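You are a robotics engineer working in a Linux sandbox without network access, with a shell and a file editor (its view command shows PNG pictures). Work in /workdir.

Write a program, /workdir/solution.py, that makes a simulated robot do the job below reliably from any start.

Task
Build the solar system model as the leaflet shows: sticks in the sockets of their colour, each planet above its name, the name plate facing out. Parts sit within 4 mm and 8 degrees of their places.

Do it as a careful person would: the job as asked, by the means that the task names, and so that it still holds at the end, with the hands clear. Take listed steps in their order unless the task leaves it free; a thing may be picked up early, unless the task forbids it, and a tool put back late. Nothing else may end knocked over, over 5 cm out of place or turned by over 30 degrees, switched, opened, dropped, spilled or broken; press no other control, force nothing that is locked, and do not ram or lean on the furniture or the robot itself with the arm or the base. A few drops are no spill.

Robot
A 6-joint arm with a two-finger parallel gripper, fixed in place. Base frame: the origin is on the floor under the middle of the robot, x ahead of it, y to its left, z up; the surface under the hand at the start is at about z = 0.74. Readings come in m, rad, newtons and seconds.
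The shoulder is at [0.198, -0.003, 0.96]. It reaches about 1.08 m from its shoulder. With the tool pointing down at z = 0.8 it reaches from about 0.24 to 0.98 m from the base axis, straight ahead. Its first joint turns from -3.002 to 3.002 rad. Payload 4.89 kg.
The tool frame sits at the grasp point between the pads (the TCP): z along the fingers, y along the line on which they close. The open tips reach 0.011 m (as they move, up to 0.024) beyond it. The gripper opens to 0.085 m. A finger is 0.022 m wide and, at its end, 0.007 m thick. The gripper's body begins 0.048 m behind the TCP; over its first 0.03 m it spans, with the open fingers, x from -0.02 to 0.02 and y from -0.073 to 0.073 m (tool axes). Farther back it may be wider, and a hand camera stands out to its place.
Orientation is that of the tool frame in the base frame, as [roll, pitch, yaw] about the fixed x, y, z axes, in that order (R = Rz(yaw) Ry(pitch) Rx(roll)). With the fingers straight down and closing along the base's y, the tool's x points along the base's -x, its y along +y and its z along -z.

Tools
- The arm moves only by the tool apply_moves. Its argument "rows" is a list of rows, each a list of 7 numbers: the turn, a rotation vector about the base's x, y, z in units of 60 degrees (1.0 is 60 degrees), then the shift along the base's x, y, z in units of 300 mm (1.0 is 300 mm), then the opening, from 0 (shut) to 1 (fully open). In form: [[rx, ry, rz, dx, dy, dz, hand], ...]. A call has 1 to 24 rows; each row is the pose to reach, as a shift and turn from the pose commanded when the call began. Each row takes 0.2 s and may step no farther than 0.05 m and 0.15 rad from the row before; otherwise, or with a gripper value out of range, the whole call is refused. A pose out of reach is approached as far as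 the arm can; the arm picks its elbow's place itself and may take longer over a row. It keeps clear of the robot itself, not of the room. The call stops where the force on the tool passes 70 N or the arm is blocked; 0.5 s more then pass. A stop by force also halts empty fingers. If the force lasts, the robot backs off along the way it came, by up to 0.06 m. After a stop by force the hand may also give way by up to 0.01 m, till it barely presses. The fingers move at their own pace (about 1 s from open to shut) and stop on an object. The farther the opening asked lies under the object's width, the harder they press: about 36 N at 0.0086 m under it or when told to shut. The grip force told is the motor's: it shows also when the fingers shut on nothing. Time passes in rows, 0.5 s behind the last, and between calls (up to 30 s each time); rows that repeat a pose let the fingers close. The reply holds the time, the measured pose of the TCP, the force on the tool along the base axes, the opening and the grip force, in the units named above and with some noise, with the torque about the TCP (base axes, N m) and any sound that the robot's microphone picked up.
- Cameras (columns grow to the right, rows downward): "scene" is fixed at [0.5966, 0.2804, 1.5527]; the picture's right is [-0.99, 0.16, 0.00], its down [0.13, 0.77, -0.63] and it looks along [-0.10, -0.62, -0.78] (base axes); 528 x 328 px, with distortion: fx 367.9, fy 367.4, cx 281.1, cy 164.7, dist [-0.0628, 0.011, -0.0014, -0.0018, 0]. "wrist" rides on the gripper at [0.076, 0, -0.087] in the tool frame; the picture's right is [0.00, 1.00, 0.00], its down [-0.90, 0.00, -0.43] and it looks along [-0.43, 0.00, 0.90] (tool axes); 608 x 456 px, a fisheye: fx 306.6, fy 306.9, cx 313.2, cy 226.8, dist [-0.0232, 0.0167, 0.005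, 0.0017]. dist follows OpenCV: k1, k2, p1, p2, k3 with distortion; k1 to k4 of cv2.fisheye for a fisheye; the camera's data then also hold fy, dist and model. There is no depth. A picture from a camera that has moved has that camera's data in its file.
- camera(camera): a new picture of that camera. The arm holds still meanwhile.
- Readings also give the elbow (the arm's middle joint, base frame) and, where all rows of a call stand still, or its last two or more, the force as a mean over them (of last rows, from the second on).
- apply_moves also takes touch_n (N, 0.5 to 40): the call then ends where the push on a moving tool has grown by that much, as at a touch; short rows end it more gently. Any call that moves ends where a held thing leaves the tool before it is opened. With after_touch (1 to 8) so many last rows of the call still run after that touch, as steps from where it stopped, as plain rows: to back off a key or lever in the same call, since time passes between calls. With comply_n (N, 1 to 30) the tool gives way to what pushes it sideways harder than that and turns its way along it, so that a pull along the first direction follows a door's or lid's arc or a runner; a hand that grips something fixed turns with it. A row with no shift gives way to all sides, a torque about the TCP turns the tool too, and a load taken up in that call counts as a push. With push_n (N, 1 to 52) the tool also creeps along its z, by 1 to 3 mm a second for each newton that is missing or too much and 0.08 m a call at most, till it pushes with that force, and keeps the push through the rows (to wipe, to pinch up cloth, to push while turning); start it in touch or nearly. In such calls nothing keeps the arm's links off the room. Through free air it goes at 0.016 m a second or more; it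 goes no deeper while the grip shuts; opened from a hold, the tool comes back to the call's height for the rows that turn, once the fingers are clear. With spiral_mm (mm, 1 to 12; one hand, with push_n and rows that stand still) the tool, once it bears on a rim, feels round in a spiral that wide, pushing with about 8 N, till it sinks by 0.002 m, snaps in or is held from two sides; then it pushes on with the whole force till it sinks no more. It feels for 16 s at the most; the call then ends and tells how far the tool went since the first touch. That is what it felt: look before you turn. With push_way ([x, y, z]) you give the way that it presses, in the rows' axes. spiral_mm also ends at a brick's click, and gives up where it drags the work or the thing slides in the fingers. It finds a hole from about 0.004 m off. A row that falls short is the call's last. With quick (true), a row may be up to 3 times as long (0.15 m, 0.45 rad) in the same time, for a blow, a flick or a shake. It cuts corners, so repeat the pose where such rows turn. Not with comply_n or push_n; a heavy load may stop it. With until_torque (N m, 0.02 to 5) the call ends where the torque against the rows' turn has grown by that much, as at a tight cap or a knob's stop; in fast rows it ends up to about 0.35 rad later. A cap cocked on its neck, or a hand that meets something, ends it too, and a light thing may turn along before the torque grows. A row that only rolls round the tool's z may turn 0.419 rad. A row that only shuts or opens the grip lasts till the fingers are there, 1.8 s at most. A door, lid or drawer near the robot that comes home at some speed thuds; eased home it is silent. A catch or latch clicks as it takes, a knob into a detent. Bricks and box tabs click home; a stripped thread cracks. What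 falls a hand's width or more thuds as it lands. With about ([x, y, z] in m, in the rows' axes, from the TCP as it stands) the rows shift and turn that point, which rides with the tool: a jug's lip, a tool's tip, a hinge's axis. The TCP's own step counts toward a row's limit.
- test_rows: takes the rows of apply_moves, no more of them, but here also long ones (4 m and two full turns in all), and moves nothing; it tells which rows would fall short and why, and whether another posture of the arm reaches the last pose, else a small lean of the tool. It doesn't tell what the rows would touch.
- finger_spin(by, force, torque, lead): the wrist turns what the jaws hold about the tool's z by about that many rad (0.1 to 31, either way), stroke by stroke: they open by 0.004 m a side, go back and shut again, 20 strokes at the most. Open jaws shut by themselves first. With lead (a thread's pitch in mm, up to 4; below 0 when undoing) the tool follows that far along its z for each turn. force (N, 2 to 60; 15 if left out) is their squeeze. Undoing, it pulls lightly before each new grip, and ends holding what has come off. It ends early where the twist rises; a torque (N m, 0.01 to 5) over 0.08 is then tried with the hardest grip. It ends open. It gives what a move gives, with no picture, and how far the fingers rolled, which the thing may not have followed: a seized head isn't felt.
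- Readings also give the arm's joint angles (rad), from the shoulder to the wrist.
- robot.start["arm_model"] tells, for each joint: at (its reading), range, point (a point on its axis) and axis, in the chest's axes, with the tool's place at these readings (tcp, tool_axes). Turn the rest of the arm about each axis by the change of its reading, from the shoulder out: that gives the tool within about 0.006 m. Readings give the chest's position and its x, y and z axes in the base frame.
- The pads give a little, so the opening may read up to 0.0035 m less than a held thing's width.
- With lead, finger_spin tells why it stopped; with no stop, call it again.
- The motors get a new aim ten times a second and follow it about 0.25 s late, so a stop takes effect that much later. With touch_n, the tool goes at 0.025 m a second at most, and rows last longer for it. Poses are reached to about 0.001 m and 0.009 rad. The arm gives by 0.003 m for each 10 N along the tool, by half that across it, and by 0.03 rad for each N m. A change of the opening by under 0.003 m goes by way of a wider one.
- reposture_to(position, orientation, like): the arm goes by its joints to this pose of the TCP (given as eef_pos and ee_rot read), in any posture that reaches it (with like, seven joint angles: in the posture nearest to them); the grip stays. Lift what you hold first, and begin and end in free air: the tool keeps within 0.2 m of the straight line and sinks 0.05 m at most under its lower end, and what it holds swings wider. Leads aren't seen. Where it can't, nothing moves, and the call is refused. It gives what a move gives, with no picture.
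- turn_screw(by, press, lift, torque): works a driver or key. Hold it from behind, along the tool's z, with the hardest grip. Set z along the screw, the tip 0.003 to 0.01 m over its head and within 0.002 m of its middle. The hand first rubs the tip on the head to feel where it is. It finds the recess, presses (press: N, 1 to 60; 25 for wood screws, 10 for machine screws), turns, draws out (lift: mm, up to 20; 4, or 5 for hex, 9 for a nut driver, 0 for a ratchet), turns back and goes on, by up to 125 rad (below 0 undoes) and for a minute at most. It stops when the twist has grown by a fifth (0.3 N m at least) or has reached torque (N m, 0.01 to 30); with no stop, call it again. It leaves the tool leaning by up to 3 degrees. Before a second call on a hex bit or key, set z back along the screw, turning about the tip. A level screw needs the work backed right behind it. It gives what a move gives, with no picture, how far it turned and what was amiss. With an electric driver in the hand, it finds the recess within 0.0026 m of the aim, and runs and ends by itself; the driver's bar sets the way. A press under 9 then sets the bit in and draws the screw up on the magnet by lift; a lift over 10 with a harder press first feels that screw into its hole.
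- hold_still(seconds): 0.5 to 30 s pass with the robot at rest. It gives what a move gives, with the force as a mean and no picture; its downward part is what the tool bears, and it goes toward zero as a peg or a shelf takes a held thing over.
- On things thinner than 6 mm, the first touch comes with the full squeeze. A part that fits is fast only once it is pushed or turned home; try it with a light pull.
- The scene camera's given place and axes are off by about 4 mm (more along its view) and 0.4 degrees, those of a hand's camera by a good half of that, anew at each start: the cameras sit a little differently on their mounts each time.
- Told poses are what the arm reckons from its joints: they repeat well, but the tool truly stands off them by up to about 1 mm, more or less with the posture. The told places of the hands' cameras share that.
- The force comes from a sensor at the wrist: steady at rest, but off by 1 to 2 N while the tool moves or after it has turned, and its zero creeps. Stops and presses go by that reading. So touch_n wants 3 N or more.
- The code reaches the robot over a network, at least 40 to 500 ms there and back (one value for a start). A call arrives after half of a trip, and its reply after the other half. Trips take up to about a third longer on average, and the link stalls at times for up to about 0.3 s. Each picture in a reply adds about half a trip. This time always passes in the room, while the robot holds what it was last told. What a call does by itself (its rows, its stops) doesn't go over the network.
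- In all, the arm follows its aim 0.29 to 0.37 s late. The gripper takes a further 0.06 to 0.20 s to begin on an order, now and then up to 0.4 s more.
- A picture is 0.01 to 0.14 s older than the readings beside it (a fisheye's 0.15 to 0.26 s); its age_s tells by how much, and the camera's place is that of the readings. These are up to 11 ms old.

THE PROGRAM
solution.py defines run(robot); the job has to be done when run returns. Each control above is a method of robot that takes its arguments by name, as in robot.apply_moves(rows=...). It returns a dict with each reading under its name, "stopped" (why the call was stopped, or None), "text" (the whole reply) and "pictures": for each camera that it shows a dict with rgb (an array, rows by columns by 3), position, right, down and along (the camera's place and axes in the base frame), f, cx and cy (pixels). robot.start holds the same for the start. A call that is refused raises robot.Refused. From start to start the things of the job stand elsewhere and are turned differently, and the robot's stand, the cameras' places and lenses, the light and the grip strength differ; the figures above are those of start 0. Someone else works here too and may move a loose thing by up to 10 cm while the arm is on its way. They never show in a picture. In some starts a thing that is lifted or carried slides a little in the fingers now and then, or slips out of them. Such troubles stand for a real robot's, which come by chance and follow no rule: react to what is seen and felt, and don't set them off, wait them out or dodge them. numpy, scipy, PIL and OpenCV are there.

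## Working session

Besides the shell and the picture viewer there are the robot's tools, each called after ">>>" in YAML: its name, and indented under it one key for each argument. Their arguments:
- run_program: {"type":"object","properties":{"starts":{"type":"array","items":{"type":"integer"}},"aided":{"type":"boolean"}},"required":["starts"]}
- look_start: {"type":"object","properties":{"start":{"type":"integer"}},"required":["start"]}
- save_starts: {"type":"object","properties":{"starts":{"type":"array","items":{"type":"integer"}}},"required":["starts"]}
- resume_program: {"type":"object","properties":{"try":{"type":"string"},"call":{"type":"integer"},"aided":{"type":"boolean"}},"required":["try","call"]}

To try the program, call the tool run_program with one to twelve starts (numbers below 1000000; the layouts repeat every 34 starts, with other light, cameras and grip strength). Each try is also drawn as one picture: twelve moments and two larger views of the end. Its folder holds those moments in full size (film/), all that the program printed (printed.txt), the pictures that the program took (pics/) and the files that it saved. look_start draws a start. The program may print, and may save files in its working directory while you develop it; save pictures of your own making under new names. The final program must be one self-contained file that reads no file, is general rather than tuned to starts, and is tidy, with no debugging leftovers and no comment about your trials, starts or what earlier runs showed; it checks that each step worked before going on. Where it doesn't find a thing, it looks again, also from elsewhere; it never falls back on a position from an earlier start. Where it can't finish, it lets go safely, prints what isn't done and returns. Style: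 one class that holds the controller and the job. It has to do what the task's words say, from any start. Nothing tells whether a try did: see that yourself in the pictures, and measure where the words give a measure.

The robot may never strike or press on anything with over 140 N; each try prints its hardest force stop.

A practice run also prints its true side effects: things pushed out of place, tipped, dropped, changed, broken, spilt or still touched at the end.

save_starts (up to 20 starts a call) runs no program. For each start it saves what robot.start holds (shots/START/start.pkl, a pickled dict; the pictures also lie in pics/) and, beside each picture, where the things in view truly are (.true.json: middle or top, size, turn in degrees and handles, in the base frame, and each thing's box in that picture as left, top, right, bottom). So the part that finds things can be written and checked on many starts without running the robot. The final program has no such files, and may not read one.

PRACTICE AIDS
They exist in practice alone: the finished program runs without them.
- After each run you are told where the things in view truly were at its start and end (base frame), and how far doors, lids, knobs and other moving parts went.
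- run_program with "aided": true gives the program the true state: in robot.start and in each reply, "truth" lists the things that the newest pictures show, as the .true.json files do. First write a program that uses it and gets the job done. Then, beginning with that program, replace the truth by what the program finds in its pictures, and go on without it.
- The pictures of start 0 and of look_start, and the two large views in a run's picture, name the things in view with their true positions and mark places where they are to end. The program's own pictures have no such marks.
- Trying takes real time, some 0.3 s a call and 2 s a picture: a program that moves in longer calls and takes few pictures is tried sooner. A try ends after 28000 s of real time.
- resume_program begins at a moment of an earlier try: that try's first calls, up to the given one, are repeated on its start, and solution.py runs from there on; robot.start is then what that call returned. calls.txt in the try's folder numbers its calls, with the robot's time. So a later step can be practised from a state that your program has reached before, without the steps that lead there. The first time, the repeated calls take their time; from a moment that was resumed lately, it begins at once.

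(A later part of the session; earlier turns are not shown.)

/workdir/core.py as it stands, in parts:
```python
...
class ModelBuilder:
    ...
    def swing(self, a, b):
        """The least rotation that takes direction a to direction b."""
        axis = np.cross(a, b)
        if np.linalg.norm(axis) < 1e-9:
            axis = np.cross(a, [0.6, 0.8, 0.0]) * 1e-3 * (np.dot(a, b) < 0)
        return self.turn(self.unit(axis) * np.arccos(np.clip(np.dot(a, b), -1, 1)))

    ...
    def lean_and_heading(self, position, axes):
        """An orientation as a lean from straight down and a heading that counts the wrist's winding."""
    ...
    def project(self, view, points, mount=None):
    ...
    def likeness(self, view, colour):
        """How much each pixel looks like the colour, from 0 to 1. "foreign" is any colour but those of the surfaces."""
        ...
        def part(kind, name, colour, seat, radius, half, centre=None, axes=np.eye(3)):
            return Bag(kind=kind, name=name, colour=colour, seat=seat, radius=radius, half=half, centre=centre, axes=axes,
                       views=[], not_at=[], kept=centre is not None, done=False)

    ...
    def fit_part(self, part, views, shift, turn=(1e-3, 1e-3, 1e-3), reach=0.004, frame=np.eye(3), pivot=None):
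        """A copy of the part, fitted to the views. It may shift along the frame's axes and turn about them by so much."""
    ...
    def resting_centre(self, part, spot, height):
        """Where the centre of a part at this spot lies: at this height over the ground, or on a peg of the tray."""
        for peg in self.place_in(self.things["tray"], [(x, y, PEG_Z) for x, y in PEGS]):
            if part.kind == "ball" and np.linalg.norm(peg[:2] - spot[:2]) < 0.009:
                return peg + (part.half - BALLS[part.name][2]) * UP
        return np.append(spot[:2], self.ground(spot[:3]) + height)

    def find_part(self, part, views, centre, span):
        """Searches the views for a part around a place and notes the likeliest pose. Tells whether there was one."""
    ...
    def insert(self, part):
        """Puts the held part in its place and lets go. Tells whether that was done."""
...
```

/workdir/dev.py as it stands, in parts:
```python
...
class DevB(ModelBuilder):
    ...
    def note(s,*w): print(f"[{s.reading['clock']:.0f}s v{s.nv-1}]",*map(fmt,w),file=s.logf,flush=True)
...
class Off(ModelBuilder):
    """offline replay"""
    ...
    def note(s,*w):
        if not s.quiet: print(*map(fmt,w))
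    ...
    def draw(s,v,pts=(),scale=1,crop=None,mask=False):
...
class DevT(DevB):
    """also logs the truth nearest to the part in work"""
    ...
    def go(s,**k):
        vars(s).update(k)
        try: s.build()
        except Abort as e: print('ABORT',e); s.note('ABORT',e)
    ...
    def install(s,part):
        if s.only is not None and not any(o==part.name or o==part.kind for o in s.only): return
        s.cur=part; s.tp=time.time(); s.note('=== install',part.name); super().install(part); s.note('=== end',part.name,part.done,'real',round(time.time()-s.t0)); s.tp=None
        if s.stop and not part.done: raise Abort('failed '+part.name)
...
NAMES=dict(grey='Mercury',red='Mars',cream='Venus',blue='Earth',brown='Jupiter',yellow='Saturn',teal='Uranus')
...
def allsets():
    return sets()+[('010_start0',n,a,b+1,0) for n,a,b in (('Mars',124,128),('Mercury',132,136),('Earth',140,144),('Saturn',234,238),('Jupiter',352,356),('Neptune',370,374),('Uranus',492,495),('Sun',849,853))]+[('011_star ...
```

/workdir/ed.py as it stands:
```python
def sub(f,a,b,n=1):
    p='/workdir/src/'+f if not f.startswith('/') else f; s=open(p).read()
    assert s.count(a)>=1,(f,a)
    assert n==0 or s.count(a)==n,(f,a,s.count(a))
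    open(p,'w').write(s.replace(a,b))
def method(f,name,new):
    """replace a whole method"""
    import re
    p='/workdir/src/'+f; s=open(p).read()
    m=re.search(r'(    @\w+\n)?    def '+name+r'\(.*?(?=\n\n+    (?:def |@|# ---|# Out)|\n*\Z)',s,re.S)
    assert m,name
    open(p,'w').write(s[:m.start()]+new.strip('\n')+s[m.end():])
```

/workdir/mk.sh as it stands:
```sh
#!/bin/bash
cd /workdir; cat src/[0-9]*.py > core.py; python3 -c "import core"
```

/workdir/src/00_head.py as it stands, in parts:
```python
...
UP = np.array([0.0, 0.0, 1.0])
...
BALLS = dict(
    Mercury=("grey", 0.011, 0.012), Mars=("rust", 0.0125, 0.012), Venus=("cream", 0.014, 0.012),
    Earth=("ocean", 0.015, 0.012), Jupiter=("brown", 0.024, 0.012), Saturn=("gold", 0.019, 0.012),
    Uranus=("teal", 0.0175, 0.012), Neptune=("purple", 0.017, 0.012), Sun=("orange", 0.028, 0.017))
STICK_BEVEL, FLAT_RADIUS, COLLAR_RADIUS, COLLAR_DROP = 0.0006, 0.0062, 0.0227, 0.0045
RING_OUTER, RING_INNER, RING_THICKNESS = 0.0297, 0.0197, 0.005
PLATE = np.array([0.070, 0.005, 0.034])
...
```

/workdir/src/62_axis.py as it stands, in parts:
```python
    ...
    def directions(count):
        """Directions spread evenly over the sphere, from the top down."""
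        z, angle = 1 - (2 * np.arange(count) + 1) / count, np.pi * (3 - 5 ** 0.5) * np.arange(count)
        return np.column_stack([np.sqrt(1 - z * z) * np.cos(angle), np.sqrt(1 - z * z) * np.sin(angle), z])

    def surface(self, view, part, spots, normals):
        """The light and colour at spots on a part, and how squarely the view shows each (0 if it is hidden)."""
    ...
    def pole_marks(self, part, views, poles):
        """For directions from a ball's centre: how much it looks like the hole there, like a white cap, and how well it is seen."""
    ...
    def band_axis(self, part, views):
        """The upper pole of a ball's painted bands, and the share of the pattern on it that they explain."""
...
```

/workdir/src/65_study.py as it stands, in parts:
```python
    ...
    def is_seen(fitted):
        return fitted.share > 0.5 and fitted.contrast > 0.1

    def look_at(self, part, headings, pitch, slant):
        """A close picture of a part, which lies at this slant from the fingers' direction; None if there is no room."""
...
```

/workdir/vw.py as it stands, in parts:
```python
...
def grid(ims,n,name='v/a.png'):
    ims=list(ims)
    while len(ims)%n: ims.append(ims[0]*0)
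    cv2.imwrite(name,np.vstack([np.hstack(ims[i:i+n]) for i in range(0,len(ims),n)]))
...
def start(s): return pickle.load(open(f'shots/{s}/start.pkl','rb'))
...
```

```bash
cd /workdir; cat > e1.py <<'E'
from ed import *
sub('00_head.py','STICK_BEVEL, FLAT','BANDED = ("Venus", "Jupiter", "Saturn", "Uranus", "Neptune")\nSTICK_BEVEL, FLAT')
open('/workdir/src/62_axis.py','a').write('''
    def ball_axis(self, part, views):
        """The direction from a ball's hole to its top, and whether the views leave no doubt of it."""
        poles = self.directions(3000)[:2300]
        hole, cap, shown = self.pole_marks(part, views, poles)
        pole, share = self.band_axis(part, views) if part.name in BANDED else (UP, 0.0)
        self.note("    marks", hole.max(), -poles[hole.argmax()], cap.max(), poles[cap.argmax()], share, pole)
        if share > 0.2:
            ends = [(end, poles @ end > np.cos(0.17)) for end in (pole, -pole) if end[2] > -0.45]
            for end, near in ends:
                if hole[near].max() > 0.55:
                    return -end, True
            for end, near in ends:
                if shown[near].min() > 0.35 and hole[near].max() < 0.4:
                    return end, True
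            return pole, False
        if part.name == "Earth" and cap.max() > 0.55:
            return poles[cap.argmax()], True
        return (-poles[hole.argmax()], True) if hole.max() > 0.62 else (UP, False)

    def plate_axes(self, part, views):
        """The plate's axes with its text upright on the face toward -y, and whether that text is seen."""
        strip = np.array([(x, -PLATE[1] / 2, z) for x in np.linspace(-0.025, 0.025, 40) for z in (0.0045, 0.006, 0.0075)])
        ways = sorted((part.axes * signs for signs in ((1, 1, 1), (-1, -1, 1), (-1, 1, -1), (1, -1, -1))), key=lambda axes: axes[2, 2] < -0.5)
        inks = np.full(4, 0.1)
        for number, axes in enumerate(ways):
            seen = [self.surface(view, part, part.centre + strip @ axes.T, -axes[:, 1]) for view in views]
            inks[number] = max((light[facing > 0.3].std() for light, _, facing in seen if (facing > 0.3).mean() > 0.6), default=0.1)
        self.note("    ink", inks)
        return ways[inks.argmax()], inks.max() > 0.2
''')
method('65_study.py','study','''
    def refit(self, part, views, reach):
        """Brings a loose part's pose up to date from the views. Tells whether it is seen, and whether its top is known."""
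        turn, sure = (1e-3,) * 3 if part.kind == "ball" else (0.1,) * 3, True
        shift = (0.005, 0.005, 0.002 if len(views) == 1 else 0.004)
        fitted = self.fit_part(part, views, shift, turn, reach)
        if part.kind == "plate":
            fitted.axes, sure = self.plate_axes(fitted, views)
        for _ in range((part.kind == "ball") + 2 * (part.name == "Saturn")):
            axis, sure = self.ball_axis(fitted, views)
            fitted.axes = self.swing(UP, axis)
            if part.name == "Saturn":
                fitted = self.fit_part(fitted, views, shift, turn, 0.005)
        self.note("  refit", part.name, len(views), fitted.centre, fitted.axes[:, 2], sure, fitted.share, fitted.contrast)
        if self.is_seen(fitted):
            upright = part.kind == "ball" and fitted.axes[2, 2] > np.cos(0.6 * np.arcsin(FLAT_RADIUS / part.radius))
            part.centre, part.axes = fitted.centre, np.eye(3) if upright else fitted.axes
        return self.is_seen(fitted), sure

    def study(self, part):
        """Looks at a part from above and from the sides to tell exactly how it lies. Tells whether it is there."""
        views = [self.look_at(part, np.radians(np.arange(0, 360, 30)), 0, 0.3)]
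        if views[0] is None:
            return False
        seen, sure = self.refit(part, views, 0.008)
        if not seen:
            expected = part.centre
            if self.find_part(part, views, expected, 0.12):
                seen, sure = self.refit(part, views, 0.005)
            if not seen:
                part.not_at += [expected, part.centre]
                return False
        toward = part.axes[:, 1] if part.kind == "plate" else -part.axes[:, 2] * np.sign(part.axes[2, 2])
        first = np.arctan2(toward[1], toward[0]) if np.hypot(*toward[:2]) > 0.5 else self.lean_and_heading(self.position, self.axes)[1]
        for side in first + np.radians([0, 90, 180, 270]):
            view = self.look_at(part, side + np.radians([0, -20, 20]), 0.35, 0.65)
            if view is not None:
                views.append(view)
                seen, sure = self.refit(part, views, 0.004)
                if sure or not seen:
                    break
        part.views = views
        return seen
''')
E
python3 e1.py; ./mk.sh; cat > t11.py <<'E'
from dev import *
from multiprocessing import Pool
def deg(a): return np.degrees(np.arccos(np.clip(a[2],-1,1)))
def one(x):
    run,name,a,b,t=x
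    o=Off(run,a); o.quiet=True; p=[q for q in o.parts if q.name==name][0]; p.axes=np.eye(3); p.radius=BALLS[name][1]; p.centre=o.resting_centre(p,p.centre,p.radius-.0005)+[0.002,-0.002,0]
    views=[o.view(k) for k in range(a,b)]
    s=f'{run[4:]:8}{name:8}t={t!s:4}'
    for n in range(1,len(views)+1):
        seen,sure=o.refit(p,views[:n],0.008 if n==1 else .004)
        s+=f' | {"seen" if seen else "----"} {deg(p.axes[:,2]):3.0f}{"!" if sure else "?"}'
    return s
with Pool(2) as P:
    for r in P.map(one,sorted(allsets(),key=lambda x:x[1])): print(r)
o=Off('011_start0',67); p=o.parts[-1]; views=[o.view(k) for k in range(67,72)]
for v in views: o.refit(p,[views[0],v],0.004)
E
time python3 t11.py
```

```text
start24 Earth   t=131  | seen 136! | seen 136! | seen 136! | seen 136!
start28 Earth   t=98   | seen 107! | seen 108! | seen 108! | seen 100! | seen 100!
start0  Earth   t=0    | seen   0! | seen   0! | seen   0! | seen   0! | seen   0!
start6  Jupiter t=101  | seen  76? | seen 104! | seen 102! | seen 101! | seen 101!
start0  Jupiter t=0    | seen   0! | seen   0! | seen   0! | seen   0! | seen   0!
start10 Mars    t=152  | seen 159! | seen 159! | seen 157!
start4  Mars    t=152  | seen 152! | seen 149! | seen 152! | seen 153! | seen 151!
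start0  Mars    t=0    | seen   0? | seen   0? | seen   0? | seen   0? | seen   0?
start24 Mercury t=167  | seen 173! | seen 173! | seen 171! | seen 171!
start0  Mercury t=0    | seen   0? | seen   0? | seen   0? | seen   0? | seen   0?
start10 Neptune t=None | seen   0! | seen   0! | seen   0! | seen   0!
start24 Neptune t=None | seen   0! | seen   0! | seen   0! | seen   0!
start26 Neptune t=None | seen   0! | seen   0! | seen   0! | seen   0! | seen   0!
start28 Neptune t=None | seen   0! | seen   0! | seen   0! | seen   0!
start4  Neptune t=None | seen   0! | seen   0! | seen   0!
start6  Neptune t=None | seen   0! | seen   0! | seen   0! | seen   0!
start9  Neptune t=None | seen   0! | seen   0! | seen   0! | seen   0!
start0  Neptune t=0    | seen   0! | seen   0! | seen   0! | seen   0! | seen   0!
start24 Saturn  t=130  | seen 128! | seen 130! | seen 130! | seen 131!
start4  Saturn  t=43   | seen  43? | seen  43? | seen  43? | seen  43?
start0  Saturn  t=0    | seen   0! | seen   0! | seen   0! | seen   0! | seen   0!
start0  Saturn  t=0    | seen   0! | seen   0! | seen   0! | seen   0! | seen   0!
start10 Sun     t=None | seen   0? | seen   0? | seen   0? | seen   0?
start24 Sun     t=None | seen   0? | seen   0? | seen   0? | seen   0?
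start26 Sun     t=None | seen   0? | seen   0? | seen   0? | seen   0?
start28 Sun     t=None | seen   0? | seen   0? | seen   0? | seen   0?
start4  Sun     t=None | seen   0? | seen   0? | seen   0? | seen   0?
start6  Sun     t=None | seen   0? | seen   0? | seen   0? | seen   0?
start9  Sun     t=None | seen   0? | seen   0? | seen   0? | seen   0?
start0  Sun     t=0    | seen   0? | seen   0? | seen   0? | seen   0? | seen   0?
start26 Uranus  t=70   | seen  72? | seen  71? | seen  71! | seen  71!
start0  Uranus  t=0    | seen   0! | seen   0! | seen   0! | seen   0!
start10 Venus   t=78   | seen  77? | seen  78? | seen  77! | seen  77! | seen  78!
start9  Venus   t=151  | seen 153! | seen 153! | seen 152! | seen 151! | seen 151!
    ink [0.1 0.1 0.1 0.1]
  refit name plate 2 [ 0.6276 -0.0381  0.7651] [-0.0003  0.0021  1.    ] False 0.9688 0.7205
    ink [0.1    0.0308 0.1    0.1   ]
  refit name plate 2 [ 0.6276 -0.0381  0.7649] [-0.0131  0.0018  0.9999] False 0.9219 0.7143
    ink [0.3059 0.1    0.1    0.1   ]
  refit name plate 2 [ 0.6278 -0.0379  0.7648] [-0.0103  0.0071  0.9999] True 0.8281 0.6223
    ink [0.1812 0.1    0.1    0.1   ]
  refit name plate 2 [ 0.6276 -0.038   0.765 ] [-0.0109 -0.0026  0.9999] False 0.8750 0.6431
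    ink [0.1    0.0546 0.1    0.0667]
  refit name plate 2 [ 0.6275 -0.0381  0.7648] [-0.0031  0.0012  1.    ] False 0.8750 0.6283
real	0m32.256s
user	1m2.907s
sys	0m0.374s
```

```bash
cd /workdir; python3 - <<'E'
from ed import *
sub('62_axis.py','inks.max() > 0.2','inks.max() > 0.13')
sub('/workdir/dev.py',"o==part.name or o==part.kind for","o==part.name or o==part.kind or (o==part.seat and part.kind!='ring') for")
E
./mk.sh; cat > solution.py <<'E'
import sys; sys.path.insert(0,'/workdir')
from dev import *
def run(robot):
    only=[NAMES[x['name'].split()[0]] for x in robot.start['truth'] if x['name'].endswith('planet') and x['name'].split()[0] in NAMES and x.get('tilt',0)>3]
    print(only)
    DevT(robot).go(only=only, cap=900, partcap=300, stop=False)
E
```

```text
(no output)
```

>>> run_program:
  starts: [24,4]
  aided: true

```text
start 24: the program ran to its end; ended at 486 s after 301 calls; force stops 0; side effects: none; picture: runs/014_start24/film.png
truly, at the start (base frame, m): starry model base middle [0.46, -0.177, 0.759], turned -141.0 degrees; red stick middle [0.672, -0.023, 0.773], turned -142.0 degrees; grey planet middle [0.268, -0.633, 0.75], turned -143.0 degrees; yellow stick middle [0.745, -0.035, 0.783], turned -142.0 degrees; cream planet middle [0.281, -0.417, 0.761], turned 71.0 degrees; yellow stick middle [0.75, 0.039, 0.783], turned -142.0 degrees; blue planet middle [0.154, -0.55, 0.754], turned -150.0 degrees; red stick middle [0.667, -0.097, 0.773], turned -142.0 degrees; red planet middle [0.115, -0.46, 0.751], turned -8.0 degrees; green stick middle [0.784, -0.004, 0.793], turned -142.0 degrees; brown planet middle [0.505, -0.403, 0.763], turned -146.0 degrees; planet ring middle [0.206, -0.341, 0.758], turned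 -135.0 degrees; green stick middle [0.633, -0.054, 0.793], turned -142.0 degrees; yellow planet middle [0.485, -0.508, 0.758], turned -54.0 degrees; blue stick middle [0.711, 0.008, 0.803], turned -142.0 degrees; teal planet middle [0.356, -0.341, 0.765], turned 32.0 degrees
truly, at the end (base frame, m): starry model base middle [0.46, -0.177, 0.759], turned -141.0 degrees; red stick middle [0.672, -0.023, 0.773], turned -142.0 degrees; yellow stick middle [0.745, -0.035, 0.783], turned -142.0 degrees; cream planet middle [0.281, -0.417, 0.761], turned 71.0 degrees; blue planet middle [0.527, -0.156, 0.83], turned 134.0 degrees; red stick middle [0.444, -0.125, 0.783], turned -142.0 degrees; red planet middle [0.115, -0.46, 0.751], turned -8.0 degrees; green stick middle [0.784, -0.004, 0.793], turned -142.0 degrees; brown planet middle [0.505, -0.403, 0.763], turned -146.0 degrees; planet ring middle [0.206, -0.341, 0.758], turned -135.0 degrees; green stick middle [0.506, -0.089, 0.803], turned -141.0 degrees; yellow planet middle [0.506, -0.09, 0.854], turned 114.0 degrees; blue stick middle [0.711, 0.008, 0.803], turned -142.0 degrees; teal planet middle [0.356, -0.341, 0.765], turned 32.0 degrees; blue stick middle [0.706, -0.066, 0.803], turned -142.0 degrees; purple planet middle [0.278, -0.291, 0.764], turned -105.0 degrees
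['Mercury', 'Earth', 'Saturn']
not done: ['red stick of Mars', 'red stick of Mercury', 'yellow stick of Venus', 'green stick of Jupiter', 'blue stick of Neptune', 'blue stick of Uranus', 'Mars', 'Mercury', 'Venus', 'Jupiter', 'Neptune', 'Uranus', 'ring', 'white stick of Sun', 'Sun', 'name plate']

start 4: the program ran to its end; ended at 564 s after 406 calls; force stops 0; side effects: solar mars is still touched; picture: runs/014_start4/film.png
truly, at the start (base frame, m): starry model base middle [0.527, -0.236, 0.759], turned -137.0 degrees; red stick middle [0.699, -0.062, 0.773], turned -129.0 degrees; grey planet middle [0.35, -0.489, 0.758], turned -66.0 degrees; yellow stick middle [0.773, -0.059, 0.783], turned -129.0 degrees; cream planet middle [0.443, -0.595, 0.753], turned 128.0 degrees; yellow stick middle [0.762, 0.015, 0.783], turned -129.0 degrees; blue planet middle [0.312, -0.543, 0.762], turned -155.0 degrees; red stick middle [0.71, -0.136, 0.773], turned -129.0 degrees; red planet middle [0.42, -0.336, 0.751], turned -34.0 degrees; green stick middle [0.805, -0.02, 0.793], turned -129.0 degrees; brown planet middle [0.25, -0.49, 0.771], turned -128.0 degrees; planet ring middle [0.242, -0.376, 0.758], turned -135.0 degrees; green stick middle [0.667, -0.101, 0.793], turned -129.0 degrees; yellow planet middle [0.477, -0.421, 0.759], turned 127.0 degrees; blue stick middle [0.731, -0.024, 0.803], turned -129.0 degrees; teal planet middle [0.194, -0.453, 0.765], turned 99.0 degrees
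truly, at the end (base frame, m): starry model base middle [0.528, -0.236, 0.759], turned -137.0 degrees; red stick middle [0.455, -0.203, 0.782], turned -80.0 degrees; grey planet middle [0.35, -0.489, 0.758], turned -66.0 degrees; yellow stick middle [0.773, -0.059, 0.783], turned -129.0 degrees; cream planet middle [0.443, -0.595, 0.753], turned 128.0 degrees; yellow stick middle [0.762, 0.015, 0.783], turned -129.0 degrees; red stick middle [0.71, -0.136, 0.773], turned -129.0 degrees; red planet middle [0.458, -0.204, 0.819], turned 171.0 degrees; green stick middle [0.805, -0.02, 0.793], turned -129.0 degrees; planet ring middle [0.242, -0.376, 0.758], turned -135.0 degrees; green stick middle [0.569, -0.146, 0.803], turned -130.0 degrees; yellow planet middle [0.477, -0.421, 0.759], turned 127.0 degrees; blue stick middle [0.731, -0.024, 0.803], turned -129.0 degrees; teal planet middle [0.194, -0.453, 0.765], turned 99.0 degrees; blue stick middle [0.741, -0.097, 0.803], turned -129.0 degrees; purple planet middle [0.307, -0.665, 0.756], turned -38.0 degrees
['Mars', 'Saturn']
ABORT part cap
```

```bash
cd /workdir; grep -v "find \|candidate\|marks" runs/014_start24/log.txt | cut -c1-200 | head -130
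```

```text
[25s v7]    unreachable [ 0.4559 -0.1642  0.8805]
[50s v12] calibrate [ 0.4591 -0.1754  3.828   0.0005 -0.0007 -0.002   0.0025  0.0004  0.0008 -0.0045] 0.9263 [ 0.0335 -0.1861]
[50s v12] === install red stick of Mercury
[60s v12] grip red stick of Mercury [ 0.6661 -0.0952  0.7974] (array([0., 0., 0.]), np.float64(-1.832595714594046)) room 0.0067 gap 0.0200 direct True [ 0.  0. -1.]
[60s v13]       truth red stick [ 0.667 -0.097  0.773] tilt 0 yaw -142.0 z [0.748, 0.798]
[60s v13]   hover [ 0.6661 -0.0958  0.7729] [ 0.     -0.0006  0.    ] [-0.0015 -0.0001  1.    ] 0.9730 0.4057
[64s v13]   at grip [-0.     -0.0001  0.    ] [0.4, 0.3, -0.2]
[66s v13]   shut 0.0082 [0.5, 0.1, -0.3]
[72s v13] seat red stick of Mercury [ 0.4434 -0.1238  0.8081] (array([-0.0004,  0.0001,  0.    ]), np.float64(-1.8325957145940457)) room 0.0048
[72s v14]       truth red stick [ 0.444 -0.125  0.842] tilt 0 yaw -142.0 z [0.817, 0.867]
[72s v14]   held [-0.     -0.0003 -0.0004] [ 0.0006  0.0002 -0.    ] 0.8125 0.1772
[72s v14]   base [-0.0001  0.0002  0.0005 -0.    ] 0.9831
[76s v14]   over [ 0.0001 -0.0005  0.0029] [-0.001  -0.0059  0.    ]
[80s v14]   touch [ 0.     -0.0002 -0.0001] [0.3, 0.0, 0.1]
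[85s v15]       truth red stick [ 0.444 -0.125  0.783] tilt 0 yaw -142.0 z [0.758, 0.808]
[85s v15] check red stick of Mercury [-0.0002  0.      0.    ] [ 0.0007 -0.0009  1.    ] 0.7500 0.0838
[114s v21]   refit red stick of Mercury 1 [ 0.4461 -0.1249  0.7808] [-0.0834 -0.0028  0.9965] True 0.5228 0.3293
[117s v22]   refit red stick of Mercury 2 [ 0.4471 -0.1312  0.7799] [-0.1191  0.2466  0.9618] True 0.7273 0.5208
[122s v22] grip red stick of Mercury [ 0.446  -0.1288  0.81  ] (array([0., 0., 0.]), np.float64(-0.5974764161930051)) room 0.0064 gap 0.0200 direct True [ 0.2372  0.1369 -0.9618]
[122s v23]   hover [ 0.4473 -0.1286  0.7799] [ 0.0001  0.0026 -0.    ] [-0.1178  0.2443  0.9625] 0.4054 0.3266
[150s v29]   refit red stick of Mercury 1 [ 0.4418 -0.1276  0.7811] [0.0858 0.12   0.9891] True 0.4856 0.2878
[150s v29]   refit red stick of Mercury 1 [ 0.4486 -0.1303  0.7811] [-0.0538 -0.0348  0.9979] True 0.4662 0.2903
[170s v34] === end red stick of Mercury False real 233
[170s v34] === install yellow stick of Earth
[180s v34] grip yellow stick of Earth [0.7489 0.0407 0.8095] (array([0., 0., 0.]), np.float64(-2.7755575615628914e-17)) room 0.0104 gap 0.0200 direct True [ 0.  0. -1.]
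[180s v35]       truth yellow stick [0.75  0.039 0.783] tilt 0 yaw -142.0 z [0.748, 0.818]
[180s v35]   hover [0.7491 0.0398 0.783 ] [ 0.0001 -0.0009  0.    ] [ 0.0002 -0.0024  1.    ] 0.8333 0.7337
[185s v35]   at grip [-0.0002  0.0001  0.0006] [0.1, -0.1, -0.7]
[187s v35]   shut 0.0082 [-0.5, 0.0, 0.4]
[195s v35] seat yellow stick of Earth [ 0.5258 -0.1551  0.821 ] (array([ 0.    , -0.0002,  0.    ]), np.float64(1.1102230246251565e-16)) room 0.0173
[195s v36]       truth yellow stick [ 0.526 -0.157  0.858] tilt 0 yaw -141.0 z [0.823, 0.893]
[195s v36]   held [-0.0005 -0.     -0.0008] [ 0.0014 -0.0186 -0.    ] 0.6236 0.4763
[195s v36]   base [-0.0002  0.     -0.0006 -0.    ] 0.8632
[200s v36]   over [0.0001 0.0006 0.0024] [-0.005  -0.0044  0.0011]
[204s v36]   touch [ 0.0003 -0.0004 -0.0002] [-0.3, -0.3, 0.1]
[209s v37]       truth yellow stick [ 0.526 -0.156  0.793] tilt 0 yaw -141.0 z [0.758, 0.828]
[209s v37] check yellow stick of Earth [-0.0001 -0.0002  0.    ] [-0.0008  0.0002  1.    ] 0.8250 0.6284
[209s v37] === end yellow stick of Earth True real 278
[209s v37] === install green stick of Saturn
[213s v37] grip green stick of Saturn [ 0.6314 -0.0525  0.8295] (array([0., 0., 0.]), np.float64(5.551115123125783e-17)) room 0.0283 gap 0.0200 direct True [ 0.  0. -1.]
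[213s v38]       truth green stick [ 0.633 -0.054  0.793] tilt 0 yaw -142.0 z [0.748, 0.838]
[213s v38]   hover [ 0.6316 -0.053   0.793 ] [ 0.0002 -0.0005 -0.    ] [-0.0002  0.0011  1.    ] 0.8182 0.4203
[218s v38]   at grip [-0.0002  0.0004  0.0002] [-0.2, 0.6, 0.1]
[220s v38]   shut 0.0082 [0.0, 0.5, 0.3]
[226s v38] seat green stick of Saturn [ 0.5053 -0.0881  0.8406] (array([0.    , 0.0002, 0.    ]), np.float64(-5.551115123125783e-17)) room 0.0335
[226s v39]       truth green stick [ 0.506 -0.088  0.873] tilt 0 yaw -142.0 z [0.828, 0.918]
[226s v39]   held [-0.0002 -0.0004 -0.0006] [ 0.005  -0.0039  0.    ] 0.7333 0.3124
[226s v39]   base [-0.0001 -0.0003  0.0001 -0.0001] 0.9197
[231s v39]   over [ 0.0002 -0.0003  0.003 ] [ 0.0035  0.0008 -0.0008]
[234s v39]   touch [-0.0002 -0.0007 -0.0002] [-0.2, -0.8, 1.0]
[240s v40]       truth green stick [ 0.506 -0.089  0.803] tilt 0 yaw -141.0 z [0.758, 0.848]
[240s v40] check green stick of Saturn [-0.0002  0.0001 -0.    ] [-0.0028 -0.0039  1.    ] 0.7619 0.5147
[240s v40] === end green stick of Saturn True real 313
[240s v40] === install Earth
[245s v41]       truth blue planet [ 0.154 -0.55   0.754] tilt 131 yaw -150.0 z [0.731, 0.777]
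[245s v41]   refit Earth 1 [ 0.1548 -0.5496  0.7532] [-0.2411  0.5797 -0.7783] True 0.7292 0.4451
[245s v41]    unreachable [ 0.1802 -0.5773  0.7867]
[245s v41]    unreachable [ 0.1692 -0.5843  0.7867]
[245s v41]    unreachable [ 0.1773 -0.6038  0.8002]
[245s v41]    unreachable [ 0.187  -0.6271  0.8164]
[245s v41]    unreachable [ 0.2343 -0.6362  0.838 ]
[245s v41]    unreachable [ 0.1999 -0.6582  0.838 ]
[245s v41]    unreachable [ 0.1738 -0.5703  0.7949]
[245s v41]    unreachable [ 0.1656 -0.5756  0.7949]
[245s v41]    unreachable [ 0.2628 -0.6672  0.865 ]
[245s v41]    unreachable [ 0.2161 -0.697   0.865 ]
[245s v41]    unreachable [ 0.1854 -0.5829  0.8132]
[245s v41]    unreachable [ 0.1721 -0.5913  0.8132]
[245s v41]    unreachable [ 0.1992 -0.598   0.8352]
[245s v41]    unreachable [ 0.18   -0.6102  0.8352]
[245s v41]    unreachable [ 0.2177 -0.618   0.8644]
[245s v41]    unreachable [ 0.1905 -0.6354  0.8644]
[245s v41]    unreachable [ 0.2407 -0.6431  0.901 ]
[245s v41]    unreachable [ 0.2035 -0.6669  0.901 ]
[258s v42]   refit Earth 2 [ 0.1543 -0.5495  0.7545] [-0.3377  0.6237 -0.705 ] True 0.8125 0.3970
[264s v42] grip Earth [ 0.1533 -0.5453  0.7707] (array([-0.2546, -0.0608,  0.    ]), np.float64(-1.3363687610845398)) room 0.0316 gap 0.0420 direct False [ 0.848  -0.     -0.5299]
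[264s v43]   hover [ 0.1543 -0.5498  0.7545] [-0.     -0.0003 -0.    ] [-0.3377  0.6237 -0.705 ] 0.7500 0.3481
[268s v43]   at grip [ 0.0004 -0.0001  0.0003] [-0.2, 0.0, 0.9]
[270s v43]   shut 0.0292 [0.1, 0.2, 0.9]
[276s v43] set down Earth [ 0.1554 -0.5855  0.7639] (array([ 0.9969, -0.1758,  0.    ]), np.float64(-1.7453292519943293)) 0.0400
[281s v43]   down [-0.0002  0.0002  0.0003] [-0.1, -0.4, 0.7]
[290s v44]       truth blue planet [ 0.154 -0.571  0.755] tilt 57 yaw 163.0 z [0.73, 0.78]
[290s v44]   refit Earth 1 [ 0.1539 -0.5711  0.7533] [-0.0777  0.8357  0.5437] True 0.8542 0.5097
[293s v45]   refit Earth 2 [ 0.1539 -0.5707  0.7543] [-0.0777  0.8357  0.5437] True 0.8327 0.3561
[298s v45] grip Earth [ 0.1539 -0.5707  0.7711] (array([0., 0., 0.]), np.float64(-1.478108693063245)) room 0.0400 gap 0.0420 direct False [ 0.8387 -0.     -0.5446]
[298s v46]   hover [ 0.1541 -0.5709  0.7543] [ 0.0001 -0.0002 -0.    ] [-0.0777  0.8357  0.5437] 0.9583 0.5319
[303s v46]   at grip [ 0.0001 -0.0001  0.0003] [0.9, -0.5, -0.5]
[305s v46]   shut 0.0296 [0.5, -0.6, 0.4]
[311s v46] set down Earth [ 0.1554 -0.5853  0.7642] (array([ 0.9797, -0.1728,  0.    ]), np.float64(-1.7453292519943295)) 0.0400
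[315s v46]   down [ 0.0001  0.0001 -0.0005] [-0.3, 0.2, -0.2]
[324s v47]       truth blue planet [ 0.157 -0.572  0.754] tilt 0 yaw 134.0 z [0.74, 0.768]
[324s v47]   refit Earth 1 [ 0.157  -0.5712  0.7524] [0.0258 0.     0.9997] True 0.8125 0.4729
[327s v48]   refit Earth 2 [ 0.1572 -0.5711  0.7531] [ 0.005  -0.0575  0.9983] True 0.7682 0.3381
[331s v48] grip Earth [ 0.1572 -0.5711  0.7649] (array([0., 0., 0.]), np.float64(-1.5707963267948968)) room 0.0400 gap 0.0420 direct True [ 0.  0. -1.]
[331s v49]   hover [ 0.157  -0.5712  0.7531] [-0.0003 -0.0001 -0.    ] [0. 0. 1.] 0.9167 0.4451
[336s v49]   at grip [-0.      0.0001 -0.0001] [0.0, -0.7, -0.2]
[338s v49]   shut 0.0292 [-0.2, -0.4, -0.2]
[348s v49] seat Earth [ 0.5255 -0.1555  0.8423] (array([0., 0., 0.]), np.float64(-1.5707963267948968)) room 0.0107
[348s v50]       truth blue planet [ 0.526 -0.156  0.881] tilt 1 yaw 134.0 z [0.866, 0.895]
[348s v50]   held [-0.0002 -0.0001 -0.0005] [-0.  0.  0.] 0.6333 0.4060
[348s v50]   base [ 0.0004  0.0001 -0.0021 -0.    ] 0.8973
[348s v50]   support [ 0.0003  0.0004 -0.    ] [0.006  0.0077 1.    ] 0.8000 0.2631
[353s v50]   over [-0.0001  0.0003  0.0029] [ 0.002   0.0016 -0.    ]
[356s v50]   touch [ 0.0004  0.0001 -0.0009] [0.5, 1.1, 2.0]
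[361s v51]       truth blue planet [ 0.527 -0.156  0.83 ] tilt 0 yaw 134.0 z [0.816, 0.844]
[361s v51] check Earth [ 0.0005  0.0004 -0.    ] [0. 0. 1.] 0.8333 0.5052
[361s v51] === end Earth True real 424
[361s v51] === install Saturn
[366s v52]       truth yellow planet [ 0.485 -0.508  0.758] tilt 130 yaw -54.0 z [0.722, 0.794]
[366s v52]   refit Saturn 1 [ 0.4851 -0.5059  0.7583] [-0.7444 -0.0287 -0.6672] True 0.7091 0.6674
[370s v53]   refit Saturn 2 [ 0.485  -0.506   0.7584] [-0.7468 -0.0318 -0.6643] True 0.6891 0.4399
[376s v53] grip Saturn [ 0.4833 -0.506   0.7682] (array([ 0.0074, -0.1744,  0.    ]), np.float64(0.042588471290663676)) room 0.0181 gap 0.0574 direct False [ 0.848  -0.     -0.5299]
[376s v54]   hover [ 0.4848 -0.5063  0.7584] [-0.0002 -0.0003 -0.    ] [-0.7468 -0.0318 -0.6643] 0.6180 0.4060
[381s v54]   at grip [-0. -0. -0.] [0.2, 0.0, 0.7]
[383s v54]   shut 0.0439 [0.2, -0.4, 1.2]
[394s v54] set down Saturn [ 0.1737 -0.5785  0.768 ] (array([ 0.8767, -0.5061,  0.    ]), np.float64(-2.0943951023931957)) 0.0400
[398s v54]   down [ 0.0002 -0.0003 -0.0001] [-0.1, 0.2, 1.1]
[406s v55]   refit Saturn 1 [ 0.1763 -0.5716  0.7597] [-0.3755 -0.6105  0.6973] False 0.3995 0.0286
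[406s v55]   refit Saturn 1 [ 0.1591 -0.6003  0.759 ] [-0.4118 -0.5352  0.7375] False 0.7667 0.6688
[414s v56]       truth yellow planet [ 0.158 -0.602  0.759] tilt 41 yaw 113.0 z [0.725, 0.794]
[414s v56]   refit Saturn 2 [ 0.1593 -0.6005  0.7589] [-0.4085 -0.5197  0.7503] True 0.8611 0.6524
[420s v56] grip Saturn [ 0.1593 -0.6005  0.7688] (array([0., 0., 0.]), np.float64(0.9045985163615178)) room 0.0400 gap 0.0574 direct False [ 0.6561 -0.     -0.7547]
[420s v57]   hover [ 0.1583 -0.6012  0.7589] [-0.001  -0.0007 -0.    ] [-0.4085 -0.5197  0.7503] 0.8333 0.5535
[425s v57]   at grip [-0.0002 -0.0001  0.0001] [1.1, 0.8, 0.9]
[427s v57]   shut 0.0449 [0.9, 1.1, 0.8]
[432s v57] set down Saturn [ 0.1611 -0.5857  0.7704] (array([-0.6197,  0.3578,  0.    ]), np.float64(1.0471975511965974)) 0.0385
[437s v57]   down [-0.0003  0.0001 -0.0054] [-0.2, -0.1, 1.1]
[444s v58]       truth yellow planet [ 0.157 -0.591  0.758] tilt 0 yaw 114.0 z [0.74, 0.777]
[444s v58]   refit Saturn 1 [ 0.1577 -0.59    0.7573] [-0.0103 -0.0222  0.9997] True 0.7292 0.6761
[448s v59]   refit Saturn 2 [ 0.1577 -0.59    0.7575] [-0.0102 -0.0222  0.9997] True 0.7788 0.6430
```

```bash
cd /workdir; grep -v "find \|candidate\|marks\|unreachable" runs/014_start4/log.txt | cut -c1-190 | sed -n '22,95p'; cat > t10.py <<'E'
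from dev import *
from vw import grid
o=Off('014_start24',15); p=[q for q in o.parts if q.name=='red stick of Mercury'][0]
ims=[]
for k in (14,15,21,22):
    v=o.view(k); c=p.centre+(0.06*UP if k==14 else 0); ims.append(o.draw(v,scale=3,crop=(c,360))[::-1,::-1])
    u=o.project(v,c+0.01*UP).round().astype(int); print(k,v.lens['rgb'][u[1],u[0]],v.chroma[u[1],u[0]]-o.tint,o.likeness(v,'red')[u[1],u[0]])
grid(ims,4)
E
python3 t10.py
```

```text
[102s v19]   held [ 0.0003  0.     -0.0025] [0.0005 0.0073 0.0001] 0.5811 0.2870
[102s v19]   base [ 0.0001  0.0002 -0.0008  0.    ] 0.9750
[105s v19]   over [ 0.0001 -0.0002  0.0035] [ 0.0011 -0.0055 -0.    ]
[107s v19]   touch [-0.0002 -0.0004  0.0176] [-0.6, -0.3, 1.2]
[109s v19]   push [-0.0001 -0.0006  0.0175] [-2.1, 0.1, 9.3]
[111s v19]   over [ 0.001   0.0014 -0.0004] [ 0.0061  0.0024 -0.0002]
[112s v19]   touch [0.001  0.0025 0.0176] [0.1, -0.7, -0.2]
[114s v19]   push [0.0013 0.0021 0.0175] [-1.0, 0.5, 8.0]
[116s v19]   over [-0.0018 -0.0011 -0.0001] [ 0.0061  0.0024 -0.0002]
[118s v19]   touch [-0.0016 -0.0009  0.0176] [-0.7, 0.1, 1.4]
[120s v19]   push [-0.0014 -0.0011  0.0175] [-2.3, 1.2, 8.2]
[122s v19]   over [ 0.0018 -0.0013 -0.0001] [0.0082 0.0045 0.0021]
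[123s v19]   touch [ 0.0017 -0.0015  0.0178] [0.2, 0.5, 0.6]
[125s v19]   push [ 0.0018 -0.0019  0.0177] [-1.3, 1.6, 8.2]
[127s v19]   over [-0.0016  0.0017 -0.0005] [-0.0016  0.0046  0.0015]
[129s v19]   touch [-0.0016  0.0017  0.0177] [0.4, 0.0, 0.5]
[131s v19]   push [-0.0015  0.0013  0.0176] [-1.2, 1.1, 8.9]
[133s v19]   over [ 0.0027  0.0029 -0.0006] [-0.0016  0.0046  0.0005]
[134s v19]   touch [0.0029 0.0028 0.018 ] [0.3, 1.1, 1.1]
[136s v19]   push [0.003  0.0026 0.0179] [-0.2, 1.3, 5.9]
[138s v19]   over [-0.0027 -0.0022  0.0002] [-0.0046 -0.0055  0.0016]
[140s v19]   touch [-0.0024 -0.0025  0.0171] [-0.7, -0.4, 0.6]
[142s v19]   push [-0.0024 -0.0028  0.017 ] [-2.6, 0.1, 8.3]
[146s v19] seat red stick of Mars [ 0.4544 -0.2034  0.8057] (array([ 0.0622, -0.0628,  0.    ]), np.float64(-2.3561732657489927)) room 0.0018
[146s v20]       truth red stick [ 0.457 -0.2    0.844] tilt 5 yaw -92.0 z [0.819, 0.869]
[146s v20]   held [ 0.0001 -0.     -0.0003] [0.0012 0.005  0.0001] 0.6061 0.2820
[146s v20]   base [ 0.     -0.0002  0.0002  0.    ] 0.9542
[150s v20]   over [ 0.0002 -0.      0.0028] [0.0035 0.0011 0.0001]
[151s v20]   touch [-0.0002 -0.0001  0.0176] [0.7, 0.6, -0.3]
[153s v20]   push [-0.0002 -0.0002  0.0175] [-1.2, 2.1, 9.6]
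[156s v20]   over [ 0.0017  0.0013 -0.0006] [-0.003   0.0031 -0.0002]
[157s v20]   touch [0.0016 0.0013 0.018 ] [-0.4, 0.5, 1.2]
[159s v20]   push [0.0016 0.0011 0.0179] [-1.8, 2.2, 8.9]
[161s v20]   over [-0.0016 -0.0011  0.0005] [ 0.0027 -0.0082 -0.0005]
[162s v20]   touch [-0.0016 -0.0011  0.0178] [0.9, 0.9, 0.9]
[164s v20]   push [-0.0016 -0.0014  0.0177] [-0.8, 2.6, 8.4]
[166s v20]   over [ 0.0017 -0.0013 -0.0004] [-0.0023  0.0024 -0.0002]
[168s v20]   touch [ 0.0016 -0.0017  0.018 ] [0.2, 0.0, 0.0]
[170s v20]   push [ 0.0017 -0.002   0.0178] [-1.4, 0.9, 8.9]
[172s v20]   over [-0.0016  0.0015  0.0005] [-0.0023  0.0024 -0.0002]
[173s v20]   touch [-0.0015  0.0014  0.0179] [0.6, -0.1, 1.2]
[175s v20]   push [-0.0014  0.0011  0.0178] [-0.6, 1.3, 6.4]
[177s v20]   over [0.003  0.003  0.0005] [-0.0015  0.0047  0.    ]
[178s v20]   touch [0.0029 0.0028 0.018 ] [-0.7, -0.1, 1.0]
[181s v20]   push [0.0029 0.0026 0.0179] [-2.3, 1.0, 7.6]
[183s v20]   over [-0.0029 -0.0026  0.    ] [ 0.0005 -0.006  -0.0005]
[185s v20]   touch [-0.0035 -0.0029  0.0162] [-1.4, -1.6, 0.7]
[187s v20]   push [-0.0041 -0.0034  0.0084] [-2.1, -3.0, 1.5]
[189s v20]   push [-0.0039 -0.0033  0.0054] [-2.5, -1.4, 7.0]
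[191s v20]   push [-0.0037 -0.0032  0.0046] [-1.7, -1.5, 6.4]
[196s v21]       truth red stick [ 0.455 -0.203  0.783] tilt 0 yaw -85.0 z [0.758, 0.808]
[196s v21] check red stick of Mars [ 0.     -0.0002  0.    ] [ 0.0014 -0.0044  1.    ] 0.7500 0.1357
[196s v21] === end red stick of Mars True real 292
[196s v21] === install green stick of Saturn
[199s v21] grip green stick of Saturn [ 0.6668 -0.1005  0.8295] (array([0., 0., 0.]), np.float64(-2.356194490192345)) room 0.0321 gap 0.0200 direct True [ 0.  0. -1.]
[199s v22]       truth green stick [ 0.667 -0.101  0.793] tilt 0 yaw -129.0 z [0.748, 0.838]
[199s v22]   hover [ 0.6667 -0.1012  0.793 ] [-0.0002 -0.0006  0.    ] [ 0.0011 -0.0012  1.    ] 0.9091 0.4602
[204s v22]   at grip [-0.0005 -0.0003  0.0002] [0.0, 1.2, 0.7]
[205s v22]   shut 0.0080 [-0.4, 1.2, 1.1]
[209s v22] seat green stick of Saturn [ 0.569  -0.1468  0.8405] (array([-0.0001,  0.0001,  0.    ]), np.float64(-2.356194490192345)) room 0.0370
[209s v23]       truth green stick [ 0.57  -0.146  0.872] tilt 0 yaw -130.0 z [0.827, 0.917]
[209s v23]   held [ 0.0002  0.0005 -0.0001] [0.0003 0.0056 0.    ] 0.8667 0.5413
[209s v23]   base [ 0.0002 -0.      0.0008 -0.    ] 0.9058
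[213s v23]   over [ 0.0004 -0.0004  0.0033] [0.0032 0.0022 0.001 ]
[216s v23]   touch [-0.0004 -0.0002  0.0055] [-0.2, -0.2, 0.0]
[218s v23]   push [-0.0003 -0.0005 -0.0007] [-0.2, 0.2, 7.0]
[224s v24]       truth green stick [ 0.569 -0.146  0.803] tilt 0 yaw -130.0 z [0.758, 0.848]
[224s v24] check green stick of Saturn [-0.0003  0.0002  0.    ] [-0.0007 -0.0032  1.    ] 0.9762 0.7038
[224s v24] === end green stick of Saturn True real 328
[224s v24] === install Mars
[227s v25]       truth red planet [ 0.42  -0.336  0.751] tilt 152 yaw -34.0 z [0.734, 0.769]
[227s v25]   refit Mars 1 [ 0.4193 -0.3375  0.7515] [-0.0192  0.3434 -0.939 ] True 0.8542 0.5670
[230s v26]   refit Mars 2 [ 0.4195 -0.3374  0.7523] [ 0.0235  0.3021 -0.953 ] True 0.7969 0.4716
[236s v26] grip Mars [ 0.4068 -0.3482  0.764 ] (array([ 0.624 , -0.7295,  0.    ]), np.float64(-2.4339753762405554)) room 0.0061 gap 0.0370 direct False [-0.5736  0.     -0.8192]
14 [49  5  3] [ 1.4516 -0.0025] 0.19931813
15 [87 15 10] [ 1.5306 -0.0209] 0.12112354
21 [85 10  7] [ 1.6262 -0.0726] 0.06061945
22 [74 16  8] [ 1.2694 -0.1149] 0.54926527
```

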